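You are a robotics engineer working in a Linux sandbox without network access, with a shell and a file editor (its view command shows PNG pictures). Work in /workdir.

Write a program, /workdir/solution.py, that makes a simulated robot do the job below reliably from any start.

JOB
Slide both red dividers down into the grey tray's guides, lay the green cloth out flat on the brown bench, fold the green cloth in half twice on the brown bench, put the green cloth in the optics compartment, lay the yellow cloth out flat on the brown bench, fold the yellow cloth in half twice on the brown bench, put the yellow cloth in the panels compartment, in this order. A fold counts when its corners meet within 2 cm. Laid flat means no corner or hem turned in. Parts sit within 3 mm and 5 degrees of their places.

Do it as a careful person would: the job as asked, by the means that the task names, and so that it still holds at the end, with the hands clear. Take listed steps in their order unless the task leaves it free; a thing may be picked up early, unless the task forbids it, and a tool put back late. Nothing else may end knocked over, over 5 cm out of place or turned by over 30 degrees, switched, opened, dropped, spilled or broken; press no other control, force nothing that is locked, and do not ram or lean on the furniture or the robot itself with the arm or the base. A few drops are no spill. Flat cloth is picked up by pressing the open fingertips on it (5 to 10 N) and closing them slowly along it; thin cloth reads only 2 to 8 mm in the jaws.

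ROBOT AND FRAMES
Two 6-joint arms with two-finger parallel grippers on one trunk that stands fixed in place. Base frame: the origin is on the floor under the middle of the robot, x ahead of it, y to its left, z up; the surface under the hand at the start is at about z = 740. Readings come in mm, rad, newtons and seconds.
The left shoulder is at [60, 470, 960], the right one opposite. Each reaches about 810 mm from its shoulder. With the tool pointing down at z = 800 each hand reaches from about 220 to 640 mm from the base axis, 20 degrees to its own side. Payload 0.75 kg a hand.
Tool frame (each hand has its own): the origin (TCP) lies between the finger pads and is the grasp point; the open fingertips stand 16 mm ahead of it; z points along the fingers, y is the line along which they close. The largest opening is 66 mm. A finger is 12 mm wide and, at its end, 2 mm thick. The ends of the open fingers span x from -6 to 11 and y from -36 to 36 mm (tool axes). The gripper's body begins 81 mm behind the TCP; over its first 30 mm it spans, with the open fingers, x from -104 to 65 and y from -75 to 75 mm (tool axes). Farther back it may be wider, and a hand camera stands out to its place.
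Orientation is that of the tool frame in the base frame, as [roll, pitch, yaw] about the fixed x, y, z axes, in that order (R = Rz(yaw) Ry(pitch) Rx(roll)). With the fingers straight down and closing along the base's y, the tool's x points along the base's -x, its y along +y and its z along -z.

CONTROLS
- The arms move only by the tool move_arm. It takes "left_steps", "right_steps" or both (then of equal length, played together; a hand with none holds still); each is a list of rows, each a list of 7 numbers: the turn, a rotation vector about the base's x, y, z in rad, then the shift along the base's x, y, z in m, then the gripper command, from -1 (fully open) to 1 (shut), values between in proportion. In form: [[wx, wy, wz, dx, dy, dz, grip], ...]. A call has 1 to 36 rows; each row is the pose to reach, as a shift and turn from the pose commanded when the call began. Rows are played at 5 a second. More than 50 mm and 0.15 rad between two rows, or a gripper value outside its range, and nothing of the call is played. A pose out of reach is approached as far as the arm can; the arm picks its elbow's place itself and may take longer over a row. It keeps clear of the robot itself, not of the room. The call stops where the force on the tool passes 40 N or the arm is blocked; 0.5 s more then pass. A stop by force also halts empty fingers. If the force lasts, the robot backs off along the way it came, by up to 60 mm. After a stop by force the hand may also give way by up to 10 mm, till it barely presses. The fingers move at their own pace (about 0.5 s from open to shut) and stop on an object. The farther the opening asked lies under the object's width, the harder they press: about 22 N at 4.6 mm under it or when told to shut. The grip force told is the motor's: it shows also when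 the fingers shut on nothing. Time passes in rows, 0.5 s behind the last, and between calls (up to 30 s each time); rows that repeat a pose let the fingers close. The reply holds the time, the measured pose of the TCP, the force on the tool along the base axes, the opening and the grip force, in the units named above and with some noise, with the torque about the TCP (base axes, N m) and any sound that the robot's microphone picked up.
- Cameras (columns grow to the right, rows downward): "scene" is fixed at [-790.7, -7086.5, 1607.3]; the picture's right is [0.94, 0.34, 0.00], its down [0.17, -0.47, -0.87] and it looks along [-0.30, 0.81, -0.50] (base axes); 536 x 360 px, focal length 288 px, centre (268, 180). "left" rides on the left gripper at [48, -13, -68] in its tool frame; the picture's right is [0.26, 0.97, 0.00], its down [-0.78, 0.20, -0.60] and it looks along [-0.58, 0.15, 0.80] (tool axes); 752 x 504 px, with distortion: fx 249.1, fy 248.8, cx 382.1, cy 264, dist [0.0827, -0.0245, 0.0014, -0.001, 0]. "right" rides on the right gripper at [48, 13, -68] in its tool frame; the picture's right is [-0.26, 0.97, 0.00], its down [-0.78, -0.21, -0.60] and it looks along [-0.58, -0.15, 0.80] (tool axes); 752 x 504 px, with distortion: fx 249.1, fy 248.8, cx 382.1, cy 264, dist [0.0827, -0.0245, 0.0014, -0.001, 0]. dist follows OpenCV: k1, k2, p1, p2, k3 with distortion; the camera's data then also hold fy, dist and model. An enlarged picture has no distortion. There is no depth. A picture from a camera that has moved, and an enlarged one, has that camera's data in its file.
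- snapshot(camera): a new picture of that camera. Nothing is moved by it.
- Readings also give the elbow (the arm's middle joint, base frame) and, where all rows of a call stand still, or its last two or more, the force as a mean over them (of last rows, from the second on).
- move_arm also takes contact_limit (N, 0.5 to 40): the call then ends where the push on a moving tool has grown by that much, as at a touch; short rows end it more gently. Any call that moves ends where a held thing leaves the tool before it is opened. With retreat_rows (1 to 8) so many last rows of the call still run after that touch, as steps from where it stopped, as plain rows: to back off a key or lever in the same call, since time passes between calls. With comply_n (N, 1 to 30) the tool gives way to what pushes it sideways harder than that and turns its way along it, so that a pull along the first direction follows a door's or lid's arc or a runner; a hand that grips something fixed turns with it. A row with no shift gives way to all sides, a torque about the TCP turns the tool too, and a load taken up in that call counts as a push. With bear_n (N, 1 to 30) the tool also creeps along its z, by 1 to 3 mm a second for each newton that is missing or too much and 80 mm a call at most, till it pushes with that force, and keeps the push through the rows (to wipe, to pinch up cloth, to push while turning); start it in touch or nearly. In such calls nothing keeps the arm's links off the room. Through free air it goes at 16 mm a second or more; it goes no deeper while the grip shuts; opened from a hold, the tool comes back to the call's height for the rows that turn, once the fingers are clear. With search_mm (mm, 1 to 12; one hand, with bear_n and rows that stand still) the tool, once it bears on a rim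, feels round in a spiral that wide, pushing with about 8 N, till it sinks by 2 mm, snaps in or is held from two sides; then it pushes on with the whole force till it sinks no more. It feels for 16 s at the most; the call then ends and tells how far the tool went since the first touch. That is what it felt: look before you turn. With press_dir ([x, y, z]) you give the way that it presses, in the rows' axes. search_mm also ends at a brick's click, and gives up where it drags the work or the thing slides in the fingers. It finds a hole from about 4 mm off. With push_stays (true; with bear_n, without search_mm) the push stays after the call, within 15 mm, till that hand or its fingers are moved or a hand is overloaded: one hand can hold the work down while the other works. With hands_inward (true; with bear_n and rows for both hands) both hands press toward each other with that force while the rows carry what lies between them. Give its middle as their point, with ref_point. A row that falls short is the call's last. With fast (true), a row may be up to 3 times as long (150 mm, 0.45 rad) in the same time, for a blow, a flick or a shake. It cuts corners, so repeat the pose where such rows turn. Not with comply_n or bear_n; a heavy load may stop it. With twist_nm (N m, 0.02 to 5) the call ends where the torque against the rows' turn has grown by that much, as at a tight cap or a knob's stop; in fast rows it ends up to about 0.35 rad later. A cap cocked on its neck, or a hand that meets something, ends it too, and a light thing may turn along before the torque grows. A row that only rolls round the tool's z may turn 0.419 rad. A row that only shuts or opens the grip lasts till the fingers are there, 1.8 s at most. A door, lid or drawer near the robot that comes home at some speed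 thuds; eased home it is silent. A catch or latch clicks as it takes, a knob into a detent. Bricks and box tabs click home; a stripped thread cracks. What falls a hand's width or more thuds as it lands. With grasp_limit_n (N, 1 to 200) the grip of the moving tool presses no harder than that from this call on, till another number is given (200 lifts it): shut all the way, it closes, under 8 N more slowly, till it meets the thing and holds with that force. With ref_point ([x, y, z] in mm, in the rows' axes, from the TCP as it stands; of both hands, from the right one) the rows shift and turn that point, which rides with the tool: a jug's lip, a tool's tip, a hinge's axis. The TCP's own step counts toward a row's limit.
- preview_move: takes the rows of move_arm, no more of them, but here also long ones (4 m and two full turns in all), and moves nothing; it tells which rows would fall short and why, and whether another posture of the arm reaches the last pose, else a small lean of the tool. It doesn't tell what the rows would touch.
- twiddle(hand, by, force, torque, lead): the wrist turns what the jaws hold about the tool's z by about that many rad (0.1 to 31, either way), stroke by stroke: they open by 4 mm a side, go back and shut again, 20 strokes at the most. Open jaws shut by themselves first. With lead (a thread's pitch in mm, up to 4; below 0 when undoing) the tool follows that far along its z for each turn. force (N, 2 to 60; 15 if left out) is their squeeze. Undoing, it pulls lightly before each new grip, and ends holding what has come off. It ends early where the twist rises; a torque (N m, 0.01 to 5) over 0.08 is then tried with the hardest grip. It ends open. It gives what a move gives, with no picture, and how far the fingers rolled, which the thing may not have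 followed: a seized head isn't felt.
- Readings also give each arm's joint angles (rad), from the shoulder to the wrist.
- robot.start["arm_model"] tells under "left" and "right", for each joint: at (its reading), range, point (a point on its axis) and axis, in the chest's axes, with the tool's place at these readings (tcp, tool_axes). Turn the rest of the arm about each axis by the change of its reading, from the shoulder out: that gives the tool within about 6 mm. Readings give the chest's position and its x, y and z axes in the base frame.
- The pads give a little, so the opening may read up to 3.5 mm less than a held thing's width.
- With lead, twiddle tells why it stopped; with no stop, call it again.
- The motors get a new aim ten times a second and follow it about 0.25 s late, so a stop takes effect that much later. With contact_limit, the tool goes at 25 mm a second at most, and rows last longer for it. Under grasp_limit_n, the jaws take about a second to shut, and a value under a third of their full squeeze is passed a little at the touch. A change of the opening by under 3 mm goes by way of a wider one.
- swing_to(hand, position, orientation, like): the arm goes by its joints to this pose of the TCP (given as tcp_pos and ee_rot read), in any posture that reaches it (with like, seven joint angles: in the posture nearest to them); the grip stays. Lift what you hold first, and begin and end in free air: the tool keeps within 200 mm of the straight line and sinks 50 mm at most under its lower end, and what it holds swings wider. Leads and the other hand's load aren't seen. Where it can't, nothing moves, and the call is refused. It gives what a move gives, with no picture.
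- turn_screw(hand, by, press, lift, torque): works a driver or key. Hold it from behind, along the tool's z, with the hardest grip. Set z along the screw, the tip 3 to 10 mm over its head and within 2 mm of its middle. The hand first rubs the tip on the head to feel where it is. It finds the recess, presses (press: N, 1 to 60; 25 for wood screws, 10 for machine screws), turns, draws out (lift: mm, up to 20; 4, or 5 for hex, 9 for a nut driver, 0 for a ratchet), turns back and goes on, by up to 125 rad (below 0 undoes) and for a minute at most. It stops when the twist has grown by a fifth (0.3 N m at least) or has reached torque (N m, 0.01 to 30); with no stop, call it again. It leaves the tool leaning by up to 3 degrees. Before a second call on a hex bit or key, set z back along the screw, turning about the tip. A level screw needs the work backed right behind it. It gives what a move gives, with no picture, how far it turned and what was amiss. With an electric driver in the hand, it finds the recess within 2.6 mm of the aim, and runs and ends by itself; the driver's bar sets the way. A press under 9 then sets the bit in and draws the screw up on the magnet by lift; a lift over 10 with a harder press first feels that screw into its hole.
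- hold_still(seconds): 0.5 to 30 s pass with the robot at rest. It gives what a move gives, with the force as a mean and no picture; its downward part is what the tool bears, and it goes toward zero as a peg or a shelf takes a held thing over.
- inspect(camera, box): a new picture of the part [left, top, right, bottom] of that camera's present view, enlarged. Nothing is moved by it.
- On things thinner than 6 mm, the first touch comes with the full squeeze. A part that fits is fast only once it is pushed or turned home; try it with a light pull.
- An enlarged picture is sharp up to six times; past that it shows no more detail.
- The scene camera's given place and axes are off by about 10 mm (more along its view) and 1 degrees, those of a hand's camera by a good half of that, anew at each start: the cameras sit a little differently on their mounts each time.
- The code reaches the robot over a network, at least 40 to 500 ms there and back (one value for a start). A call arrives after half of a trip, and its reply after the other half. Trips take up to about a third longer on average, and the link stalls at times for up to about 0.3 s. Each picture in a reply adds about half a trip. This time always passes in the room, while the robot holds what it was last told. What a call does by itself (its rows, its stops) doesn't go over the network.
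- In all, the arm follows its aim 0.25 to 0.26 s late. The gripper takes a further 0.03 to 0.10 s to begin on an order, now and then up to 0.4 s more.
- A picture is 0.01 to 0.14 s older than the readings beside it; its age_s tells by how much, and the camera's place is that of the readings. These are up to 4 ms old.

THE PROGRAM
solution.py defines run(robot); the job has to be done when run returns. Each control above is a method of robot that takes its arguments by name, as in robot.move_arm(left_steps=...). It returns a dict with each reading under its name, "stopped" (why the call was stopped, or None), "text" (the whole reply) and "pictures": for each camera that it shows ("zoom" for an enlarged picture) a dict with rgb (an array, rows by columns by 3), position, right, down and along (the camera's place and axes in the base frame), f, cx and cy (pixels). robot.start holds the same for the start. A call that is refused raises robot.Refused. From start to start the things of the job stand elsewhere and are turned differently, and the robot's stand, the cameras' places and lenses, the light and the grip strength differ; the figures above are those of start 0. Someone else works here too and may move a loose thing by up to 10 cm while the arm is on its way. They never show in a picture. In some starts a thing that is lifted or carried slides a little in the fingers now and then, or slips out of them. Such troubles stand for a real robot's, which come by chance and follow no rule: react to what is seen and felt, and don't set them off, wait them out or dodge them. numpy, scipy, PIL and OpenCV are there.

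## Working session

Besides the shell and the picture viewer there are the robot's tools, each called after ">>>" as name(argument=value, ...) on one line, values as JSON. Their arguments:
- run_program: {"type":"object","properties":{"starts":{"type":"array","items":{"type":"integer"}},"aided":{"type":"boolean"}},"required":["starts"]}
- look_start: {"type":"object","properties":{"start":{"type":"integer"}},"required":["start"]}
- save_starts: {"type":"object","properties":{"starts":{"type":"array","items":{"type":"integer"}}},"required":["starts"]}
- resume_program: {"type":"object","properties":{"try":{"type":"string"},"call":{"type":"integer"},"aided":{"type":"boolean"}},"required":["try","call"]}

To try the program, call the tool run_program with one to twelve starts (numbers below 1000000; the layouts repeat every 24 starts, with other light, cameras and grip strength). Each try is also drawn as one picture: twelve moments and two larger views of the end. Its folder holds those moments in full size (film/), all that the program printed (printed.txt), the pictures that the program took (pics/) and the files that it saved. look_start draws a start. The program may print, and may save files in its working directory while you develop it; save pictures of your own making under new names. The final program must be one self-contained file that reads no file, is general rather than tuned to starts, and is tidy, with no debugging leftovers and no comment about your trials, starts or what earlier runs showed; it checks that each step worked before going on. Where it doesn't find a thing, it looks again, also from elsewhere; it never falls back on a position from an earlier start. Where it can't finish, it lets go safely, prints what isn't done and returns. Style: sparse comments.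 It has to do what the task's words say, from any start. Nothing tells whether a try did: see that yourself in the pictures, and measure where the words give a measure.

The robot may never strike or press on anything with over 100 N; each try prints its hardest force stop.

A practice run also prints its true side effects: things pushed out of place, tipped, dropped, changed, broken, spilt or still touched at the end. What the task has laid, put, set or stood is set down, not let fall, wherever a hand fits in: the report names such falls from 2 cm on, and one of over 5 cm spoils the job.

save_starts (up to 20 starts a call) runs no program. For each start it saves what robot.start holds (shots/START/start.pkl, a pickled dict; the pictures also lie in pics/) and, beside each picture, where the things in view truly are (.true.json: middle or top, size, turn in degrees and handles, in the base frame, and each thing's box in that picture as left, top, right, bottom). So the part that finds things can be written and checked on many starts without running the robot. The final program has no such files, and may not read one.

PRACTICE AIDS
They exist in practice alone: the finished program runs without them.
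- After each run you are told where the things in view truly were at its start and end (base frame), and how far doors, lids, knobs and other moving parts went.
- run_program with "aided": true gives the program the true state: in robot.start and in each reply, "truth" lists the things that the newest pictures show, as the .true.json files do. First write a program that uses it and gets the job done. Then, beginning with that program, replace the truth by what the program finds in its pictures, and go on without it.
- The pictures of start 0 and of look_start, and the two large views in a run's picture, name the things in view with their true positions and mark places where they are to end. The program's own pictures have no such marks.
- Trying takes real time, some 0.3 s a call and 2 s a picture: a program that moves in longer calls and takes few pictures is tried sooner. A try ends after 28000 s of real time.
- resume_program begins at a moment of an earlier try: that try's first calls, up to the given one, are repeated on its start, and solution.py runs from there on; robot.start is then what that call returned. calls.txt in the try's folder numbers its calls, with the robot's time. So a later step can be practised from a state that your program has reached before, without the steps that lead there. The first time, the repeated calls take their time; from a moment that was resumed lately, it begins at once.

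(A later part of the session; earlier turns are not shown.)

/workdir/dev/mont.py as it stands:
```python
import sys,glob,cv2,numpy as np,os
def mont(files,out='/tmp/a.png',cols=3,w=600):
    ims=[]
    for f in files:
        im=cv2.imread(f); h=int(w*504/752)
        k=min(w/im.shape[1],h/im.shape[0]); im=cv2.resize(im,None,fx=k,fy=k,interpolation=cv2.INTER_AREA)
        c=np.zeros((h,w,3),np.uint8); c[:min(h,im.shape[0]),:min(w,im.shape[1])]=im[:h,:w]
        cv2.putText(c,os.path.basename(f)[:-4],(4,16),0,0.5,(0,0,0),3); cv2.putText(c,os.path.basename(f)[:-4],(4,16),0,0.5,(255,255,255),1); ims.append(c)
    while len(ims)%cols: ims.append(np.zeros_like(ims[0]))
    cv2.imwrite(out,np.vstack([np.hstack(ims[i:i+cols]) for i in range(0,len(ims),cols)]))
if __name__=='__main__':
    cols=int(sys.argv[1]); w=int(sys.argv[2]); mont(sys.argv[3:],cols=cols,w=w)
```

```bash
cd /workdir; for s in 2 9 0 3; do echo == $s; sed -n '/heap/,$p' runs/017_start$s/out.txt | grep -vE "^ +(File|try|_run|~|\^|if|raise|ok)" | cut -c1-230; done
```

```text
== 2
[132s c78 r114] heap [[460, 370, 745], [527, 327, 740], [561, 213, 741], [489, 324, 759]] 0.24 795.0
[135s c80 r117] before pinch [[460, 370, 745], [527, 327, 740], [561, 213, 741], [489, 324, 759]] 0.24 795.0
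[135s c80 r117] aim [493.69 388.03]
[144s c81 r136] pinch [('left', 1.9, array([-0.49, -2.38, 16.4 ]), np.float64(-79.0), np.float64(0.0))]
[144s c82 r137] after pinch [[484, 374, 741], [527, 327, 741], [561, 213, 741], [488, 314, 741]] 0.21 804.0
[152s c84 r154] hang 284 49 [[338, -26, 1096], [334, -9, 928], [351, -66, 846], [367, -57, 959]] 0.15 1148.0
[159s c87 r173] dragged [[539, 231, 743], [427, 121, 743], [397, 15, 741], [530, 112, 751]] 0.31 785.0
[159s c87 r174] tail [398.96  16.81] [-0.76 -0.65] 269.92
[163s c89 r180] before pinch [[539, 231, 743], [427, 121, 743], [397, 15, 741], [530, 112, 751]] 0.31 785.0
[163s c89 r180] aim [411.18  27.13]
[167s c90 r187] pinch [('right', 1.9, array([ 0.55, -1.92, 10.73]), np.float64(40.0), np.float64(0.3))]
[167s c91 r189] after pinch [[539, 230, 743], [433, 110, 750], [393, 11, 757], [528, 110, 752]] 0.27 785.0
[175s c94 r210] STOP stopped in row 12 (right hand): the force on the tool changed by as much as was asked; the commanded pose now 
[175s c94 r210] stretch 234.0 316.99 0.41 -1.29 1.9 1.9
[176s c95 r213] STOP stopped in row 3 (right hand): the force on the tool changed by as much as was asked; the commanded pose now l
[176s c95 r213] stretch 316.99 319.45 -0.09 -0.78 1.9 1.9
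[176s c96 r214] stretched 319 [[355, 196, 993], [368, 54, 896], [340, -120, 1020], [410, 76, 871]] 0.18 1034.0
[184s c99 r235] laid [[570, 194, 741], [473, 55, 741], [545, -110, 759], [557, 81, 741]] 0.31 788.0
[184s c99 r235] [565.14 210.76 750.07] [562.54 -95.49 757.54] 1.9 1.9
[190s c103 r252] look area 27124 [[579, 170, 769], [470, 47, 741], [545, -110, 759], [554, 74, 741]] 0.4 776.0
[190s c103 r252] tail [471.22  49.94] [-1.   -0.07] 171.93
[194s c105 r261] before pinch [[579, 170, 769], [470, 47, 741], [545, -110, 759], [554, 74, 741]] 0.4 776.0
[194s c105 r261] aim [487.18  51.06]
[198s c106 r273] pinch [('left', 1.9, array([-0.46,  0.44, 12.82]), np.float64(-11.0), np.float64(0.3))]
[198s c107 r275] after pinch [[572, 160, 766], [469, 46, 741], [545, -110, 759], [557, 75, 741]] 0.38 776.0
[205s c110 r288] STOP stopped in row 2 (right hand): the force on the tool changed by as much as was asked; the commanded pose now l
[205s c110 r288] stretch 191.33 195.79 0.59 -0.5 1.9 1.9
[205s c111 r290] stretched 196 [[374, 179, 784], [341, 157, 990], [343, -58, 1016], [379, -51, 804]] 0.13 1019.0
[213s c114 r307] laid [[385, 221, 747], [548, 154, 743], [548, -57, 752], [386, -23, 741]] 0.75 775.0
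[213s c114 r307] [565.05 149.43 750.95] [566.3  -42.62 753.07] 1.9 1.9
[220s c118 r323] look area 57733 [[386, 222, 747], [541, 135, 741], [549, -57, 752], [387, -22, 741]] 0.81 775.0
[226s c123 r333] final area 59418 [[386, 222, 747], [542, 135, 741], [579, -72, 747], [387, -22, 741]] 0.83 765.0
[226s c123 r333] [[621. 184.]
 [376. 233.]
 [369. -34.]
 [609. -52.]] [235.79 249.66 266.94 240.22]
== 9
[152s c77 r135] heap [[377, 295, 740], [328, 225, 749], [367, 269, 766], [452, 347, 741]] 0.29 790.0
[157s c79 r139] before pinch [[377, 295, 740], [328, 225, 749], [367, 269, 766], [452, 347, 741]] 0.29 790.0
[157s c79 r139] aim [334.95 236.96]
[163s c80 r146] pinch [('left', 1.6, array([-0.04,  0.8 , 16.39]), np.float64(-113.0), np.float64(0.0))]
[163s c81 r148] after pinch [[378, 294, 741], [331, 224, 742], [363, 266, 762], [452, 347, 741]] 0.29 790.0
[170s c83 r161] hang 313 34 [[314, -73, 858], [349, -72, 1103], [348, -89, 899], [322, -14, 774]] 0.16 1110.0
[180s c86 r180] dragged [[357, 55, 750], [386, 265, 743], [342, 137, 741], [339, 28, 741]] 0.47 775.0
[180s c86 r180] tail [326.4   19.13] [-0.24 -0.97] 271.31
[184s c88 r187] before pinch [[357, 55, 750], [386, 265, 742], [344, 150, 741], [340, 28, 741]] 0.48 776.0
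[184s c88 r187] aim [330.24  34.66]
[194s c89 r205] pinch [('right', 2.8, array([-2.23,  1.48, 13.22]), np.float64(76.0), np.float64(0.15))]
[194s c90 r207] after pinch [[338, 62, 756], [384, 266, 743], [264, 193, 676], [329, 37, 749]] 0.51 767.0
[203s c93 r230] STOP stopped in row 8 (left hand): the force on the tool changed by as much as was asked; the commanded pose now li
[203s c93 r230] stretch 235.08 285.37 1.19 -1.0 1.6 2.4
[204s c94 r235] STOP stopped in row 3 (left hand): the force on the tool changed by as much as was asked; the commanded pose now li
[204s c94 r235] stretch 285.37 288.14 1.29 -0.91 1.6 2.4
[204s c95 r237] stretched 288 [[431, -38, 901], [366, 127, 995], [308, 9, 890], [352, -144, 999]] 0.34 1016.0
[213s c98 r259] laid [[501, -67, 741], [575, 121, 750], [423, 0, 741], [563, -139, 748]] 0.4 763.0
[213s c98 r259] [565.21 141.63 751.63] [ 563.35 -138.63  752.41] 1.6 2.4
[220s c102 r284] look area 27875 [[501, -71, 741], [564, 115, 775], [424, -5, 741], [563, -141, 747]] 0.4 775.0
[220s c102 r284] tail [427.73  -5.17] [-1.   -0.05] 191.92
[224s c104 r292] before pinch [[501, -71, 741], [565, 115, 775], [425, -5, 741], [563, -141, 747]] 0.4 775.0
[224s c104 r292] aim [443.71  -4.39]
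[235s c105 r315] pinch [('left', 1.6, array([-1.18,  0.22, 15.17]), np.float64(-27.0), np.float64(0.3))]
[235s c106 r318] after pinch [[500, -72, 741], [556, 107, 773], [433, 1, 740], [563, -142, 746]] 0.41 773.0
[243s c109 r335] STOP stopped in row 2 (right hand): the force on the tool changed by as much as was asked; the commanded pose now l
[243s c109 r335] stretch 191.46 194.22 -0.0 -0.88 1.6 2.4
[243s c110 r337] stretched 194 [[363, -133, 787], [352, 87, 765], [350, 104, 995], [361, -97, 1006]] 0.14 1019.0
[251s c113 r353] laid [[393, -162, 741], [355, 90, 746], [560, 100, 741], [566, -92, 750]] 0.75 763.0
[251s c113 r353] [567.89  93.2  754.65] [565.17 -92.98 753.25] 1.6 2.4
[260s c117 r366] look area 52420 [[394, -162, 741], [355, 90, 746], [543, 98, 742], [566, -93, 748]] 0.74 757.0
[277s c122 r387] final area 53703 [[394, -162, 741], [355, 90, 746], [540, 99, 742], [565, -101, 751]] 0.75 757.0
[277s c122 r387] [[ 596. -135.]
 [ 572.  108.]
 [ 351.   97.]
 [ 394. -167.]] [203.9  244.23 220.79 267.7 ]
== 0
[100s c65 r92] heap [[412, 371, 741], [375, 332, 744], [414, 280, 756], [489, 453, 741]] 0.3 794.0
[105s c67 r95] before pinch [[412, 371, 741], [375, 332, 744], [414, 280, 756], [489, 453, 741]] 0.3 794.0
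[105s c67 r95] aim [426.61 293.17]
[109s c68 r103] pinch [('left', 1.5, array([-0.9 , -0.75, 16.3 ]), np.float64(-114.0), np.float64(0.0))]
[109s c69 r105] after pinch [[411, 371, 741], [372, 333, 744], [412, 284, 746], [490, 452, 741]] 0.29 793.0
[116s c71 r123] hang 311 56 [[298, 3, 777], [362, -60, 868], [339, -79, 1107], [359, -74, 891]] 0.14 1110.0
[124s c74 r148] dragged [[294, -4, 741], [410, 88, 741], [380, 270, 744], [404, 124, 743]] 0.38 774.0
[124s c74 r148] tail [294.78  -1.31] [-0.09 -1.  ] 302.64
[127s c76 r155] before pinch [[294, -3, 741], [411, 89, 741], [380, 271, 744], [404, 124, 743]] 0.39 774.0
[127s c76 r155] aim [268.04  54.59]
[132s c77 r164] pinch [('right', 0.0, array([-0.06, -0.85, 14.12]), np.float64(8.0), np.float64(0.15))]
[132s c78 r165] after pinch [[293, -2, 741], [412, 91, 741], [379, 271, 743], [404, 124, 744]] 0.38 775.0
[132s c78 r165] CRASH Traceback (most recent call last):
<run_path>.Failure: miss 1

== 3
[98s c62 r89] heap [[325, 329, 740], [299, 266, 762], [343, 243, 746], [387, 417, 741]] 0.29 793.0
[102s c64 r91] before pinch [[325, 329, 740], [299, 266, 762], [343, 243, 746], [387, 417, 741]] 0.29 793.0
[102s c64 r91] aim [353.21 260.25]
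[106s c65 r97] pinch [('left', 1.3, array([-1.99,  0.6 , 17.74]), np.float64(-106.0), np.float64(0.0))]
[106s c66 r98] after pinch [[325, 329, 740], [307, 260, 769], [344, 245, 767], [387, 417, 741]] 0.28 793.0
[112s c68 r112] hang 349 57 [[280, -32, 766], [366, -55, 870], [337, -63, 1123], [336, -100, 882]] 0.11 1123.0
[121s c71 r137] dragged [[228, 61, 712], [360, 116, 742], [390, 308, 760], [445, 136, 741]] 0.56 767.0
[121s c71 r137] tail [224.51  55.55] [-0.36 -0.93] 310.19
[124s c73 r144] before pinch [[228, 61, 712], [360, 117, 742], [390, 308, 760], [445, 136, 741]] 0.56 767.0
[124s c73 r144] aim [214.33 112.15]
[125s c74 r146] TEXT right hand out of reach, approached as far as the arm can: row 2 (row 2: the arm would meet the robot's body; short by 17.0 mm and 0.0 rad)
[125s c74 r146] pinch [('right', 31.9, array([ 0.94,  2.61, 32.11]), np.float64(106.0), np.float64(0.3))]
[125s c75 r147] after pinch [[228, 61, 712], [360, 117, 742], [390, 308, 760], [445, 136, 741]] 0.56 767.0
[133s c79 r164] stretched 349 [[231, 149, 710], [388, 189, 782], [368, 166, 1018], [417, 150, 793]] 0.12 1025.0
[141s c82 r180] laid [[218, 150, 745], [382, 212, 741], [569, 166, 768], [411, 195, 741]] 0.47 771.0
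[141s c82 r180] [565.96 172.34 753.15] [ 563.69 -174.11  749.28] 1.3 0.0
[147s c86 r190] look area 15262 [[218, 150, 745], [382, 212, 741], [568, 167, 766], [411, 195, 741]] 0.47 769.0
[147s c86 r190] tail [354.89 126.62] [-0.83 -0.56] 216.45
[147s c86 r190] CRASH Traceback (most recent call last):
<run_path>.Failure: no pinch
```

```bash
cd /workdir && sed -n '1,/FAIL/p' runs/017_start4/out.txt | cut -c1-220 | tail -24; echo; grep -E "FAIL|STOP" runs/017_start4/out.txt | cut -c1-200; echo 6; sed -n '6,/heap/p' runs/017_start6/out.txt | grep -vE "refit" | cut -c1-220
```

```text
[90s c60 r87] STOP stopped in row 6 (right hand): the force on the tool passed its limit at 40 N (the readings are from after the
[90s c60 r87] entered [[ 86.37  -1.09  39.01]
 [-92.63  -0.33  38.55]] [-2.  -0.1  5.6]
[92s c63 r90] refit [-0.38  0.14 -0.56] [-2.26  1.39  1.05] [21 17 68  4  9  0] 0.87
[92s c63 r90] held [-41.22   3.57 -20.83] world [ 499.57 -309.97  822.16] [-3.03 -1.04 91.03] [([500.0, -311.0, 798.0], 91.0, 10), ([535.0, -49.0, 762.0], 160.0, 0)]
[92s c63 r90] tray [ 479.46 -309.55  757.  ] 0.1 [110   8  30] 0.99 0.79 [([478.0, -309.0, 757.0], -90.0)]
[96s c66 r93] over [-2.49  0.14  2.62]
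[98s c67 r94] STOP stopped in row 3 (right hand): the force on the tool passed its limit at 42 N (the readings are from after the
[98s c67 r94] entered [[ 87.22   3.64  38.04]
 [-91.77   2.76  38.81]] [-2.5 -0.4  7.2]
[100s c70 r97] refit [-2.16  0.07 -2.39] [1.   3.49 0.16] [15 17 76  3  8  0] 0.82
[100s c70 r97] held [-39.05   3.45 -18.46] world [ 505.05 -310.52  826.3 ] [-2.71  1.97 90.11] [([506.0, -310.0, 800.0], 90.0, 16), ([535.0, -49.0, 762.0], 160.0, 0)]
[100s c70 r97] tray [ 484.35 -311.62  757.  ] -0.99 [108   7  31] 0.99 8.91 [([483.0, -312.0, 757.0], -91.0)]
[104s c73 r101] over [-0.03 -0.28  1.83]
[106s c74 r102] STOP stopped in row 4 (right hand): the force on the tool passed its limit at 43 N (the readings are from after the
[106s c74 r102] entered [[ 89.51   1.44  37.63]
 [-89.47  -0.33  38.57]] [-4.1 -1.5  6.1]
[108s c77 r105] refit [ 2.03  0.3  -0.89] [-1.96  2.35  0.29] [ 0  4 27 10 63  6] 0.9
[108s c77 r105] held [-41.01   3.73 -17.42] world [ 506.29 -313.85  820.39] [-3.71  0.37 89.04] [([507.0, -314.0, 798.0], 89.0, 10), ([535.0, -49.0, 762.0], 160.0, 0)]
[108s c77 r105] tray [ 484.83 -311.37  757.  ] -1.02 [103   7  28] 1.0 0.61 [([483.0, -311.0, 757.0], -91.0)]
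[110s c79 r107] refit [ 0.53  0.19 -2.03] [0.24 1.3  0.07] [ 0  9 33 15 58  6] 0.91
[110s c79 r107] held [-41.31   3.76 -15.33] world [ 507.04 -315.18  815.49] [-1.07  1.41 88.78] [([507.0, -315.0, 795.0], 89.0, 9), ([535.0, -49.0, 762.0], 160.0, 0)]
[110s c79 r107] tray [ 484.86 -310.69  757.  ] -0.95 [101   7  23] 1.0 0.94 [([483.0, -311.0, 757.0], -91.0)]
[110s c79 r107] FAIL the divider doesn't go into its guides

[90s c60 r87] STOP stopped in row 6 (right hand): the force on the tool passed its limit at 40 N (the readings are from after the
[98s c67 r94] STOP stopped in row 3 (right hand): the force on the tool passed its limit at 42 N (the readings are from after the
[106s c74 r102] STOP stopped in row 4 (right hand): the force on the tool passed its limit at 43 N (the readings are from after the
[110s c79 r107] FAIL the divider doesn't go into its guides
[222s c143 r202] STOP stopped in row 3 (right hand): the force on the tool passed its limit at 40 N (the readings are from after the
[222s c143 r202] FAIL the fingers missed the divider
[250s c161 r229] FAIL no divider can be taken
[278s c178 r256] FAIL no divider can be taken
[306s c195 r282] FAIL no divider can be taken
[348s c217 r319] FAIL the fingers missed the divider
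6
[38s c27 r41] candidate [449.1   34.38 761.8 ] [-0.   -0.03  1.  ] 154 0.82
[38s c27 r41] candidate [293.35 129.16 761.18] [-0.02  0.04  1.  ] 0 0.0
[38s c27 r42] candidate [448.72  34.79 763.09] [-0.02 -0.03  1.  ] 155 0.82
[38s c27 r42] dividers [(array([293.35, 129.16, 761.18]), np.float64(86.5), np.float64(1.0)), (array([448.72,  34.79, 763.09]), np.float64(78.1), np.float64(1.0))]
[51s c32 r50] grasp right 11.2 [ 1.66 -0.21 -1.38] [0.02 0.3 ] [-40.63  -0.     0.  ]
[53s c34 r52] held [-39.72  -0.35  10.05] world [294.12 125.52 814.24] [ 0.28 -0.46 86.93] [([454.0, 35.0, 762.0], -102.0, 0), ([299.0, 123.0, 815.0], 87.0, 0)]
[57s c36 r56] held [-39.45  -0.4   12.4 ] world [ 495.38 -206.32  823.02] [ 0.03  0.39 89.63] [([454.0, 35.0, 762.0], -102.0, 0), ([499.0, -209.0, 826.0], 89.0, 0)]
[57s c36 r56] tray [ 474.02 -207.85  757.  ] 0.01 [44 40] 0.99 1.71 [([477.0, -210.0, 757.0], -90.0)]
[61s c38 r58] over [-0.    0.87 -1.57]
[65s c39 r61] entered [[ 90.75   1.31  14.96]
 [-88.24   0.93  15.52]] [-4.  -0.6 -0.2]
[77s c46 r71] grasp right 11.1 [-0.91 -3.04 -3.45] [0.06 0.29] [-43.91  -0.     0.  ]
[79s c48 r73] held [-46.59  -0.59  10.67] world [451.95  38.36 812.51] [ 0.15  0.22 77.95] [([456.0, 35.0, 813.0], -102.0, 1), ([498.0, -209.0, 766.0], 90.0, 0)]
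[82s c50 r76] held [-46.43  -0.57  10.7 ] world [ 454.1  -211.2   824.36] [ 0.23 -0.78 89.8 ] [([458.0, -214.0, 825.0], -90.0, 0), ([498.0, -209.0, 766.0], 90.0, 0)]
[82s c50 r76] tray [ 473.85 -207.9   757.  ] 0.14 [60 25] 1.0 0.64 [([477.0, -210.0, 757.0], -90.0)]
[86s c52 r79] over [ 0.12  0.06 -0.61]
[90s c53 r83] entered [[ 90.8    0.6   12.61]
 [-88.2    0.85  12.36]] [-4.3 -2.1  1. ]
[103s c60 r94] tray [ 473.05 -207.61  757.  ] 0.17 [ 81  41  18  16  24  26 128  35] 0.95 0.94 [([477.0, -210.0, 757.0], -90.0)]
[103s c60 r94] in tray {1: array([[ 89.85,  -1.21,  -0.17],
       [-89.15,  -1.46,  -1.26]]), -1: array([[ 89.83,   0.69,  -0.26],
       [-89.17,   0.6 ,  -0.89]])} [([456.0, -210.0, 766.0], 0), ([498.0, -209.0, 766.0], 0)]
[109s c63 r98] heap [[369, 424, 741], [324, 356, 743], [374, 320, 761], [420, 492, 741]] 0.28 789.0
```

```bash
cd /workdir && python dev/mont.py 5 400 runs/017_start2/d_*sheet.jpg runs/017_start9/d_*sheet.jpg runs/017_start0/d_*sheet.jpg; ls runs/017_start2/pics | grep png | tail -22 | tr '\n' ' '; cp /tmp/a.png /tmp/b.png; python dev/mont.py 4 500 $(ls runs/017_start2/pics/*.png | tail -16)
```

```text
079_right.png 081_right.png 091_right.png 094_right.png 097_left.png 100_left.png 103_left.png 105_right.png 109_right.png 111_right.png 114_right.png 120_left.png 123_left.png 128_left.png 130_left.png 133_left.png 137_left.png 141_left.png 145_left.png 150_left.png 151_right.png 152_zoom.png 
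```

View /tmp/a.png

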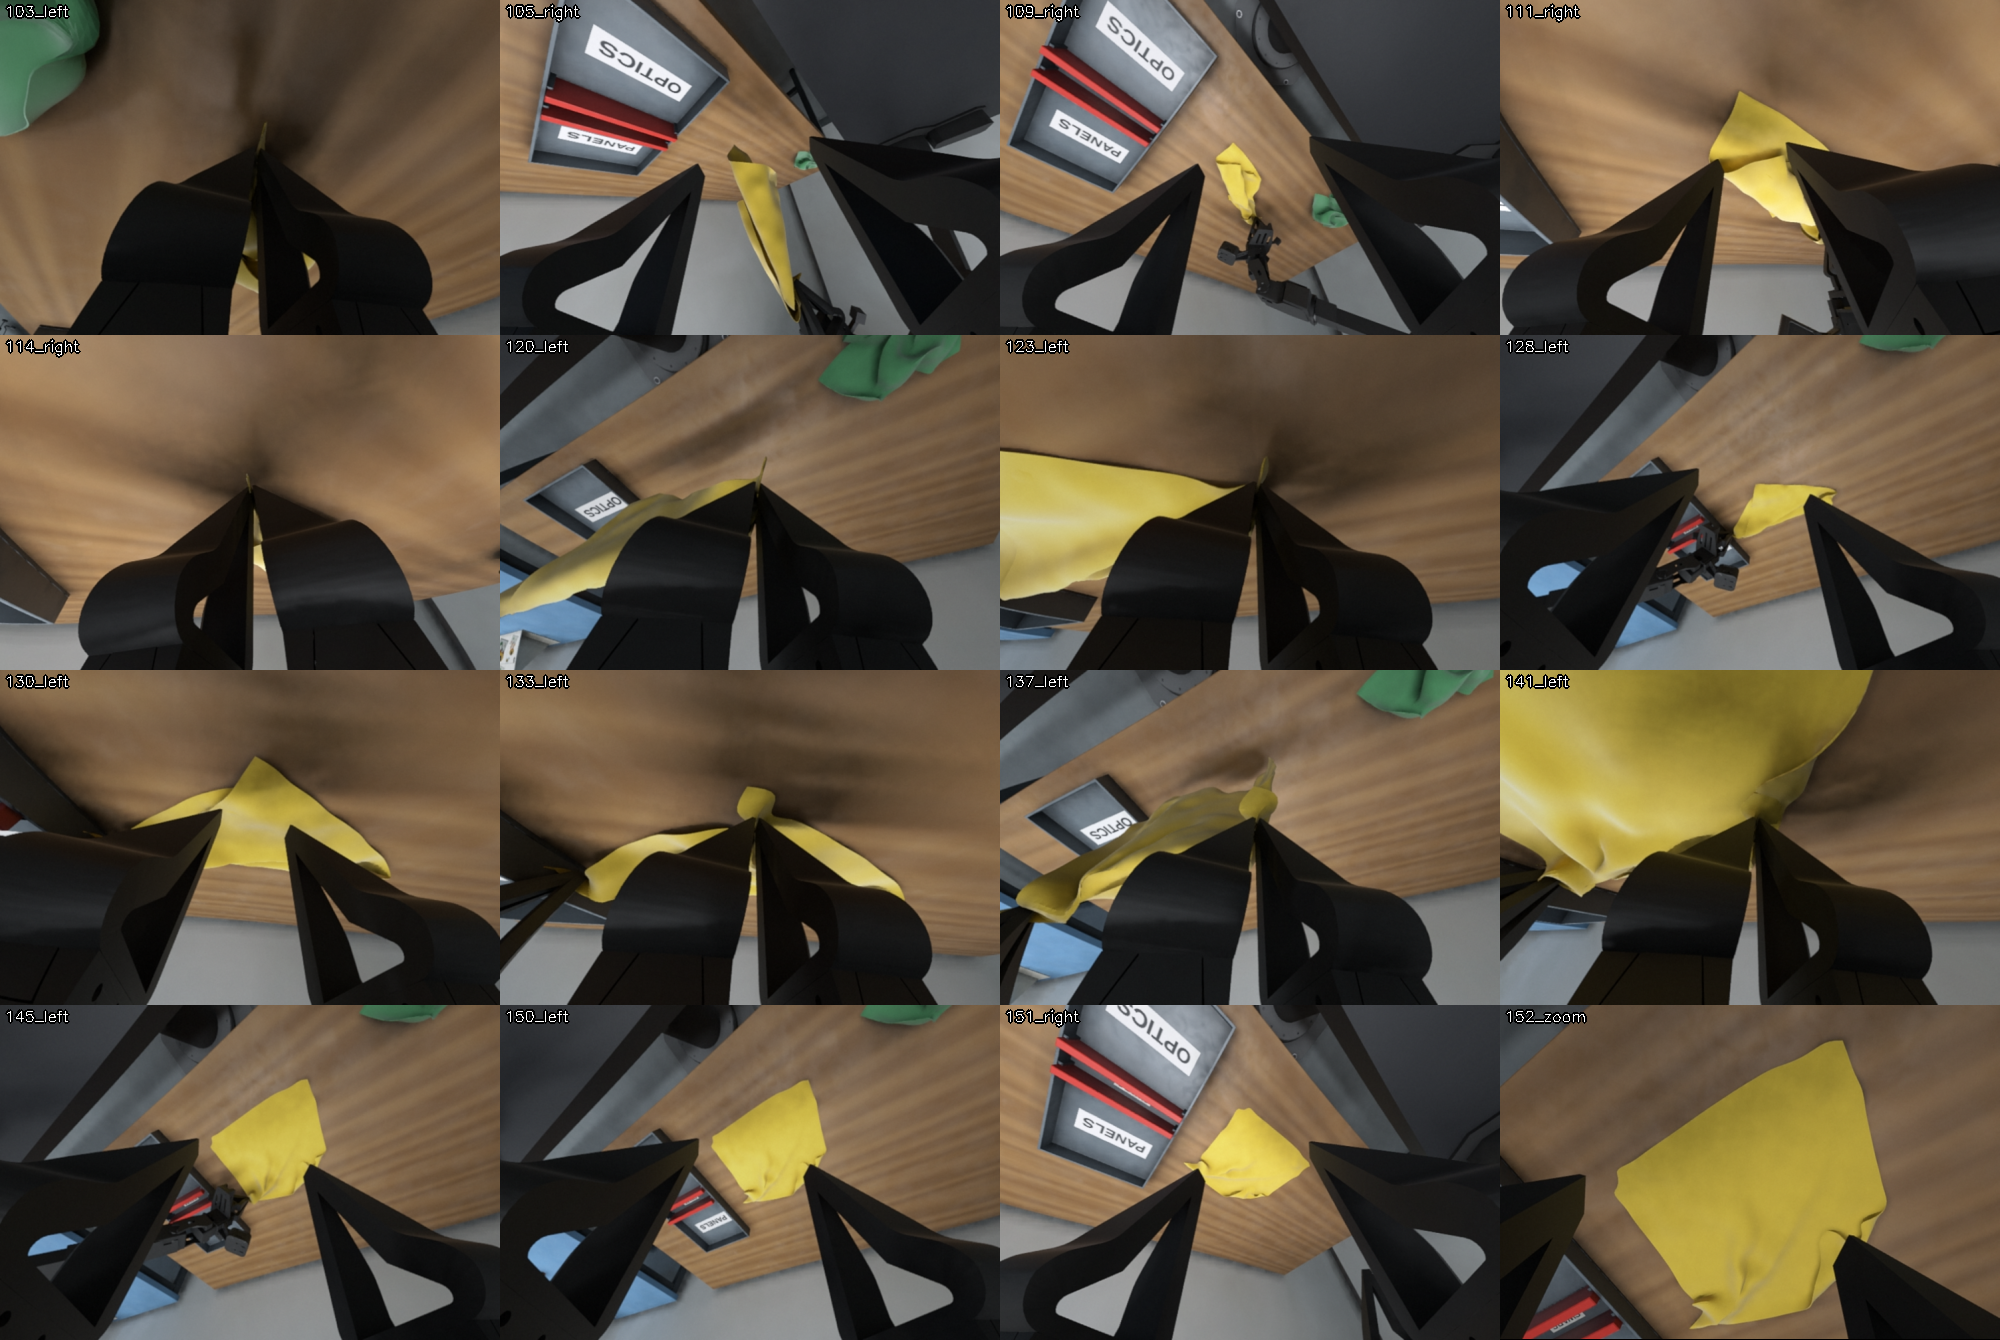

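View /tmp/b.png

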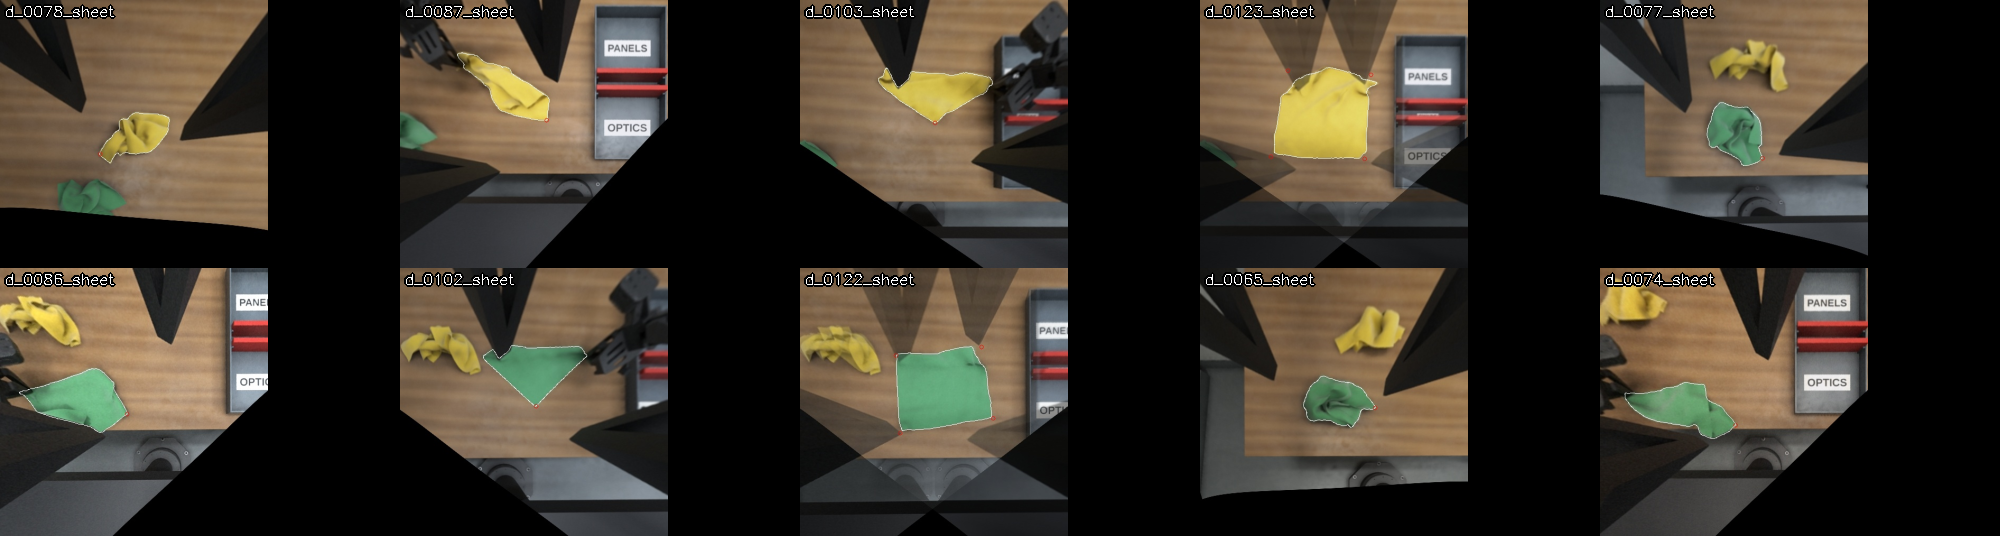

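```bash
cd /workdir && sed -n '1,/STOP/p' runs/017_start4/out.txt | cut -c1-220 | tail -32; python dev/mont.py 4 500 $(ls runs/017_start4/d_*box.jpg | head -12)
```

```text
[35s c27 r38] mount right (np.int64(200), array([ 0.91,  0.3 , -9.98, -0.  , -0.01,  0.  ]))
[35s c27 r39] scene [586.42   0.73 725.  ] [600.18 349.22  15.  ] 1.57 [ 478.92 -310.11  757.  ] 0.0 px 0.07 0.93
[35s c27 r40] candidate [349.51  -3.5  762.42] [ 0.02 -0.01  1.  ] 444 0.99
[35s c27 r40] candidate [537.25 -47.96 760.78] [ 0.   -0.02  1.  ] 317 0.99
[35s c27 r40] dividers [(array([349.51,  -3.5 , 762.42]), np.float64(77.9), np.float64(1.0)), (array([537.25, -47.96, 760.78]), np.float64(159.7), np.float64(1.0))]
[43s c30 r45] refit [-0.46 -0.22 -1.07] [-0.28  0.87 -0.24] [136  15 119   2   6  20] 1.0
[47s c32 r47] grasp right 11.1 [-0.78 -0.69 -0.71] [0. 0.] [-41.06   0.    -0.  ]
[49s c34 r50] refit [-0.16 -0.32  1.4 ] [-0.49 -0.05  0.24] [131  25  65   6   8   0] 0.99
[49s c34 r50] held [-41.72   0.26  -1.75] world [348.03  -6.24 814.21] [-0.91  0.66 78.11] [([347.0, -6.0, 814.0], 78.0, 1), ([535.0, -49.0, 762.0], 160.0, 0)]
[52s c36 r53] refit [0.23 0.76 4.01] [-0.9  -0.28  0.06] [114  27  58   5   9   0] 0.99
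[52s c36 r53] held [-41.95   1.05  -5.76] world [ 501.3  -310.67  828.46] [-0.27 -1.4  90.1 ] [([501.0, -311.0, 825.0], 90.0, 0), ([535.0, -49.0, 762.0], 160.0, 0)]
[52s c36 r53] tray [ 478.35 -310.08  757.  ] 0.07 [103   5  34] 0.99 0.64 [([477.0, -310.0, 757.0], -90.0)]
[56s c39 r56] over [ 0.27 -2.23 -0.2 ]
[61s c40 r60] entered [[ 91.75  -8.35  33.97]
 [-87.24  -7.99  32.57]] [-8.1 -2.  21.2]
[63s c43 r62] refit [0.39 0.59 5.16] [-1.12 -0.64 -0.14] [118  27  58   3  10   0] 0.98
[63s c43 r62] held [-42.31   1.76 -10.9 ] world [ 497.45 -309.88  824.97] [-0.27 -1.37 89.9 ] [([498.0, -311.0, 816.0], 89.0, 2), ([535.0, -49.0, 762.0], 160.0, 0)]
[63s c43 r62] tray [ 478.06 -309.91  757.  ] 0.08 [109   5  34] 1.0 0.39 [([477.0, -310.0, 757.0], -90.0)]
[67s c46 r66] over [-1.53 -0.77  0.23]
[72s c47 r69] entered [[ 89.45 -10.59  37.98]
 [-89.54  -9.73  36.61]] [-8.5 -4.8 28.5]
[74s c50 r73] refit [-0.06  0.69  5.03] [-1.07  0.12  0.14] [122  28  65   1  10   0] 0.98
[74s c50 r73] held [-42.16   2.67 -15.9 ] world [ 495.06 -306.04  824.06] [-0.73 -0.28 90.28] [([495.0, -307.0, 811.0], 90.0, 4), ([535.0, -49.0, 762.0], 160.0, 0)]
[74s c50 r73] tray [ 478.7  -309.97  757.  ] 0.1 [115   5  28] 1.0 0.67 [([477.0, -310.0, 757.0], -90.0)]
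[77s c52 r75] over [ 0.13 -0.52  1.23]
[81s c53 r79] entered [[ 89.03 -13.91  35.56]
 [-89.96 -13.01  33.77]] [-7.3 -1.9 27.1]
[84s c56 r82] refit [-0.48  0.44  5.55] [ 2.   -0.12 -0.34] [26 19 72 10  0  0] 0.78
[84s c56 r82] held [-41.59   3.44 -21.4 ] world [ 495.12 -310.78  820.95] [ 2.08  2.59 90.12] [([496.0, -312.0, 795.0], 90.0, 12), ([535.0, -49.0, 762.0], 160.0, 0)]
[84s c56 r82] tray [ 478.82 -309.96  757.  ] 0.11 [113   8  23] 0.97 0.17 [([478.0, -310.0, 757.0], -90.0)]
[88s c59 r85] over [-3.19 -1.84  2.38]
[90s c60 r87] STOP stopped in row 6 (right hand): the force on the tool passed its limit at 40 N (the readings are from after the
```

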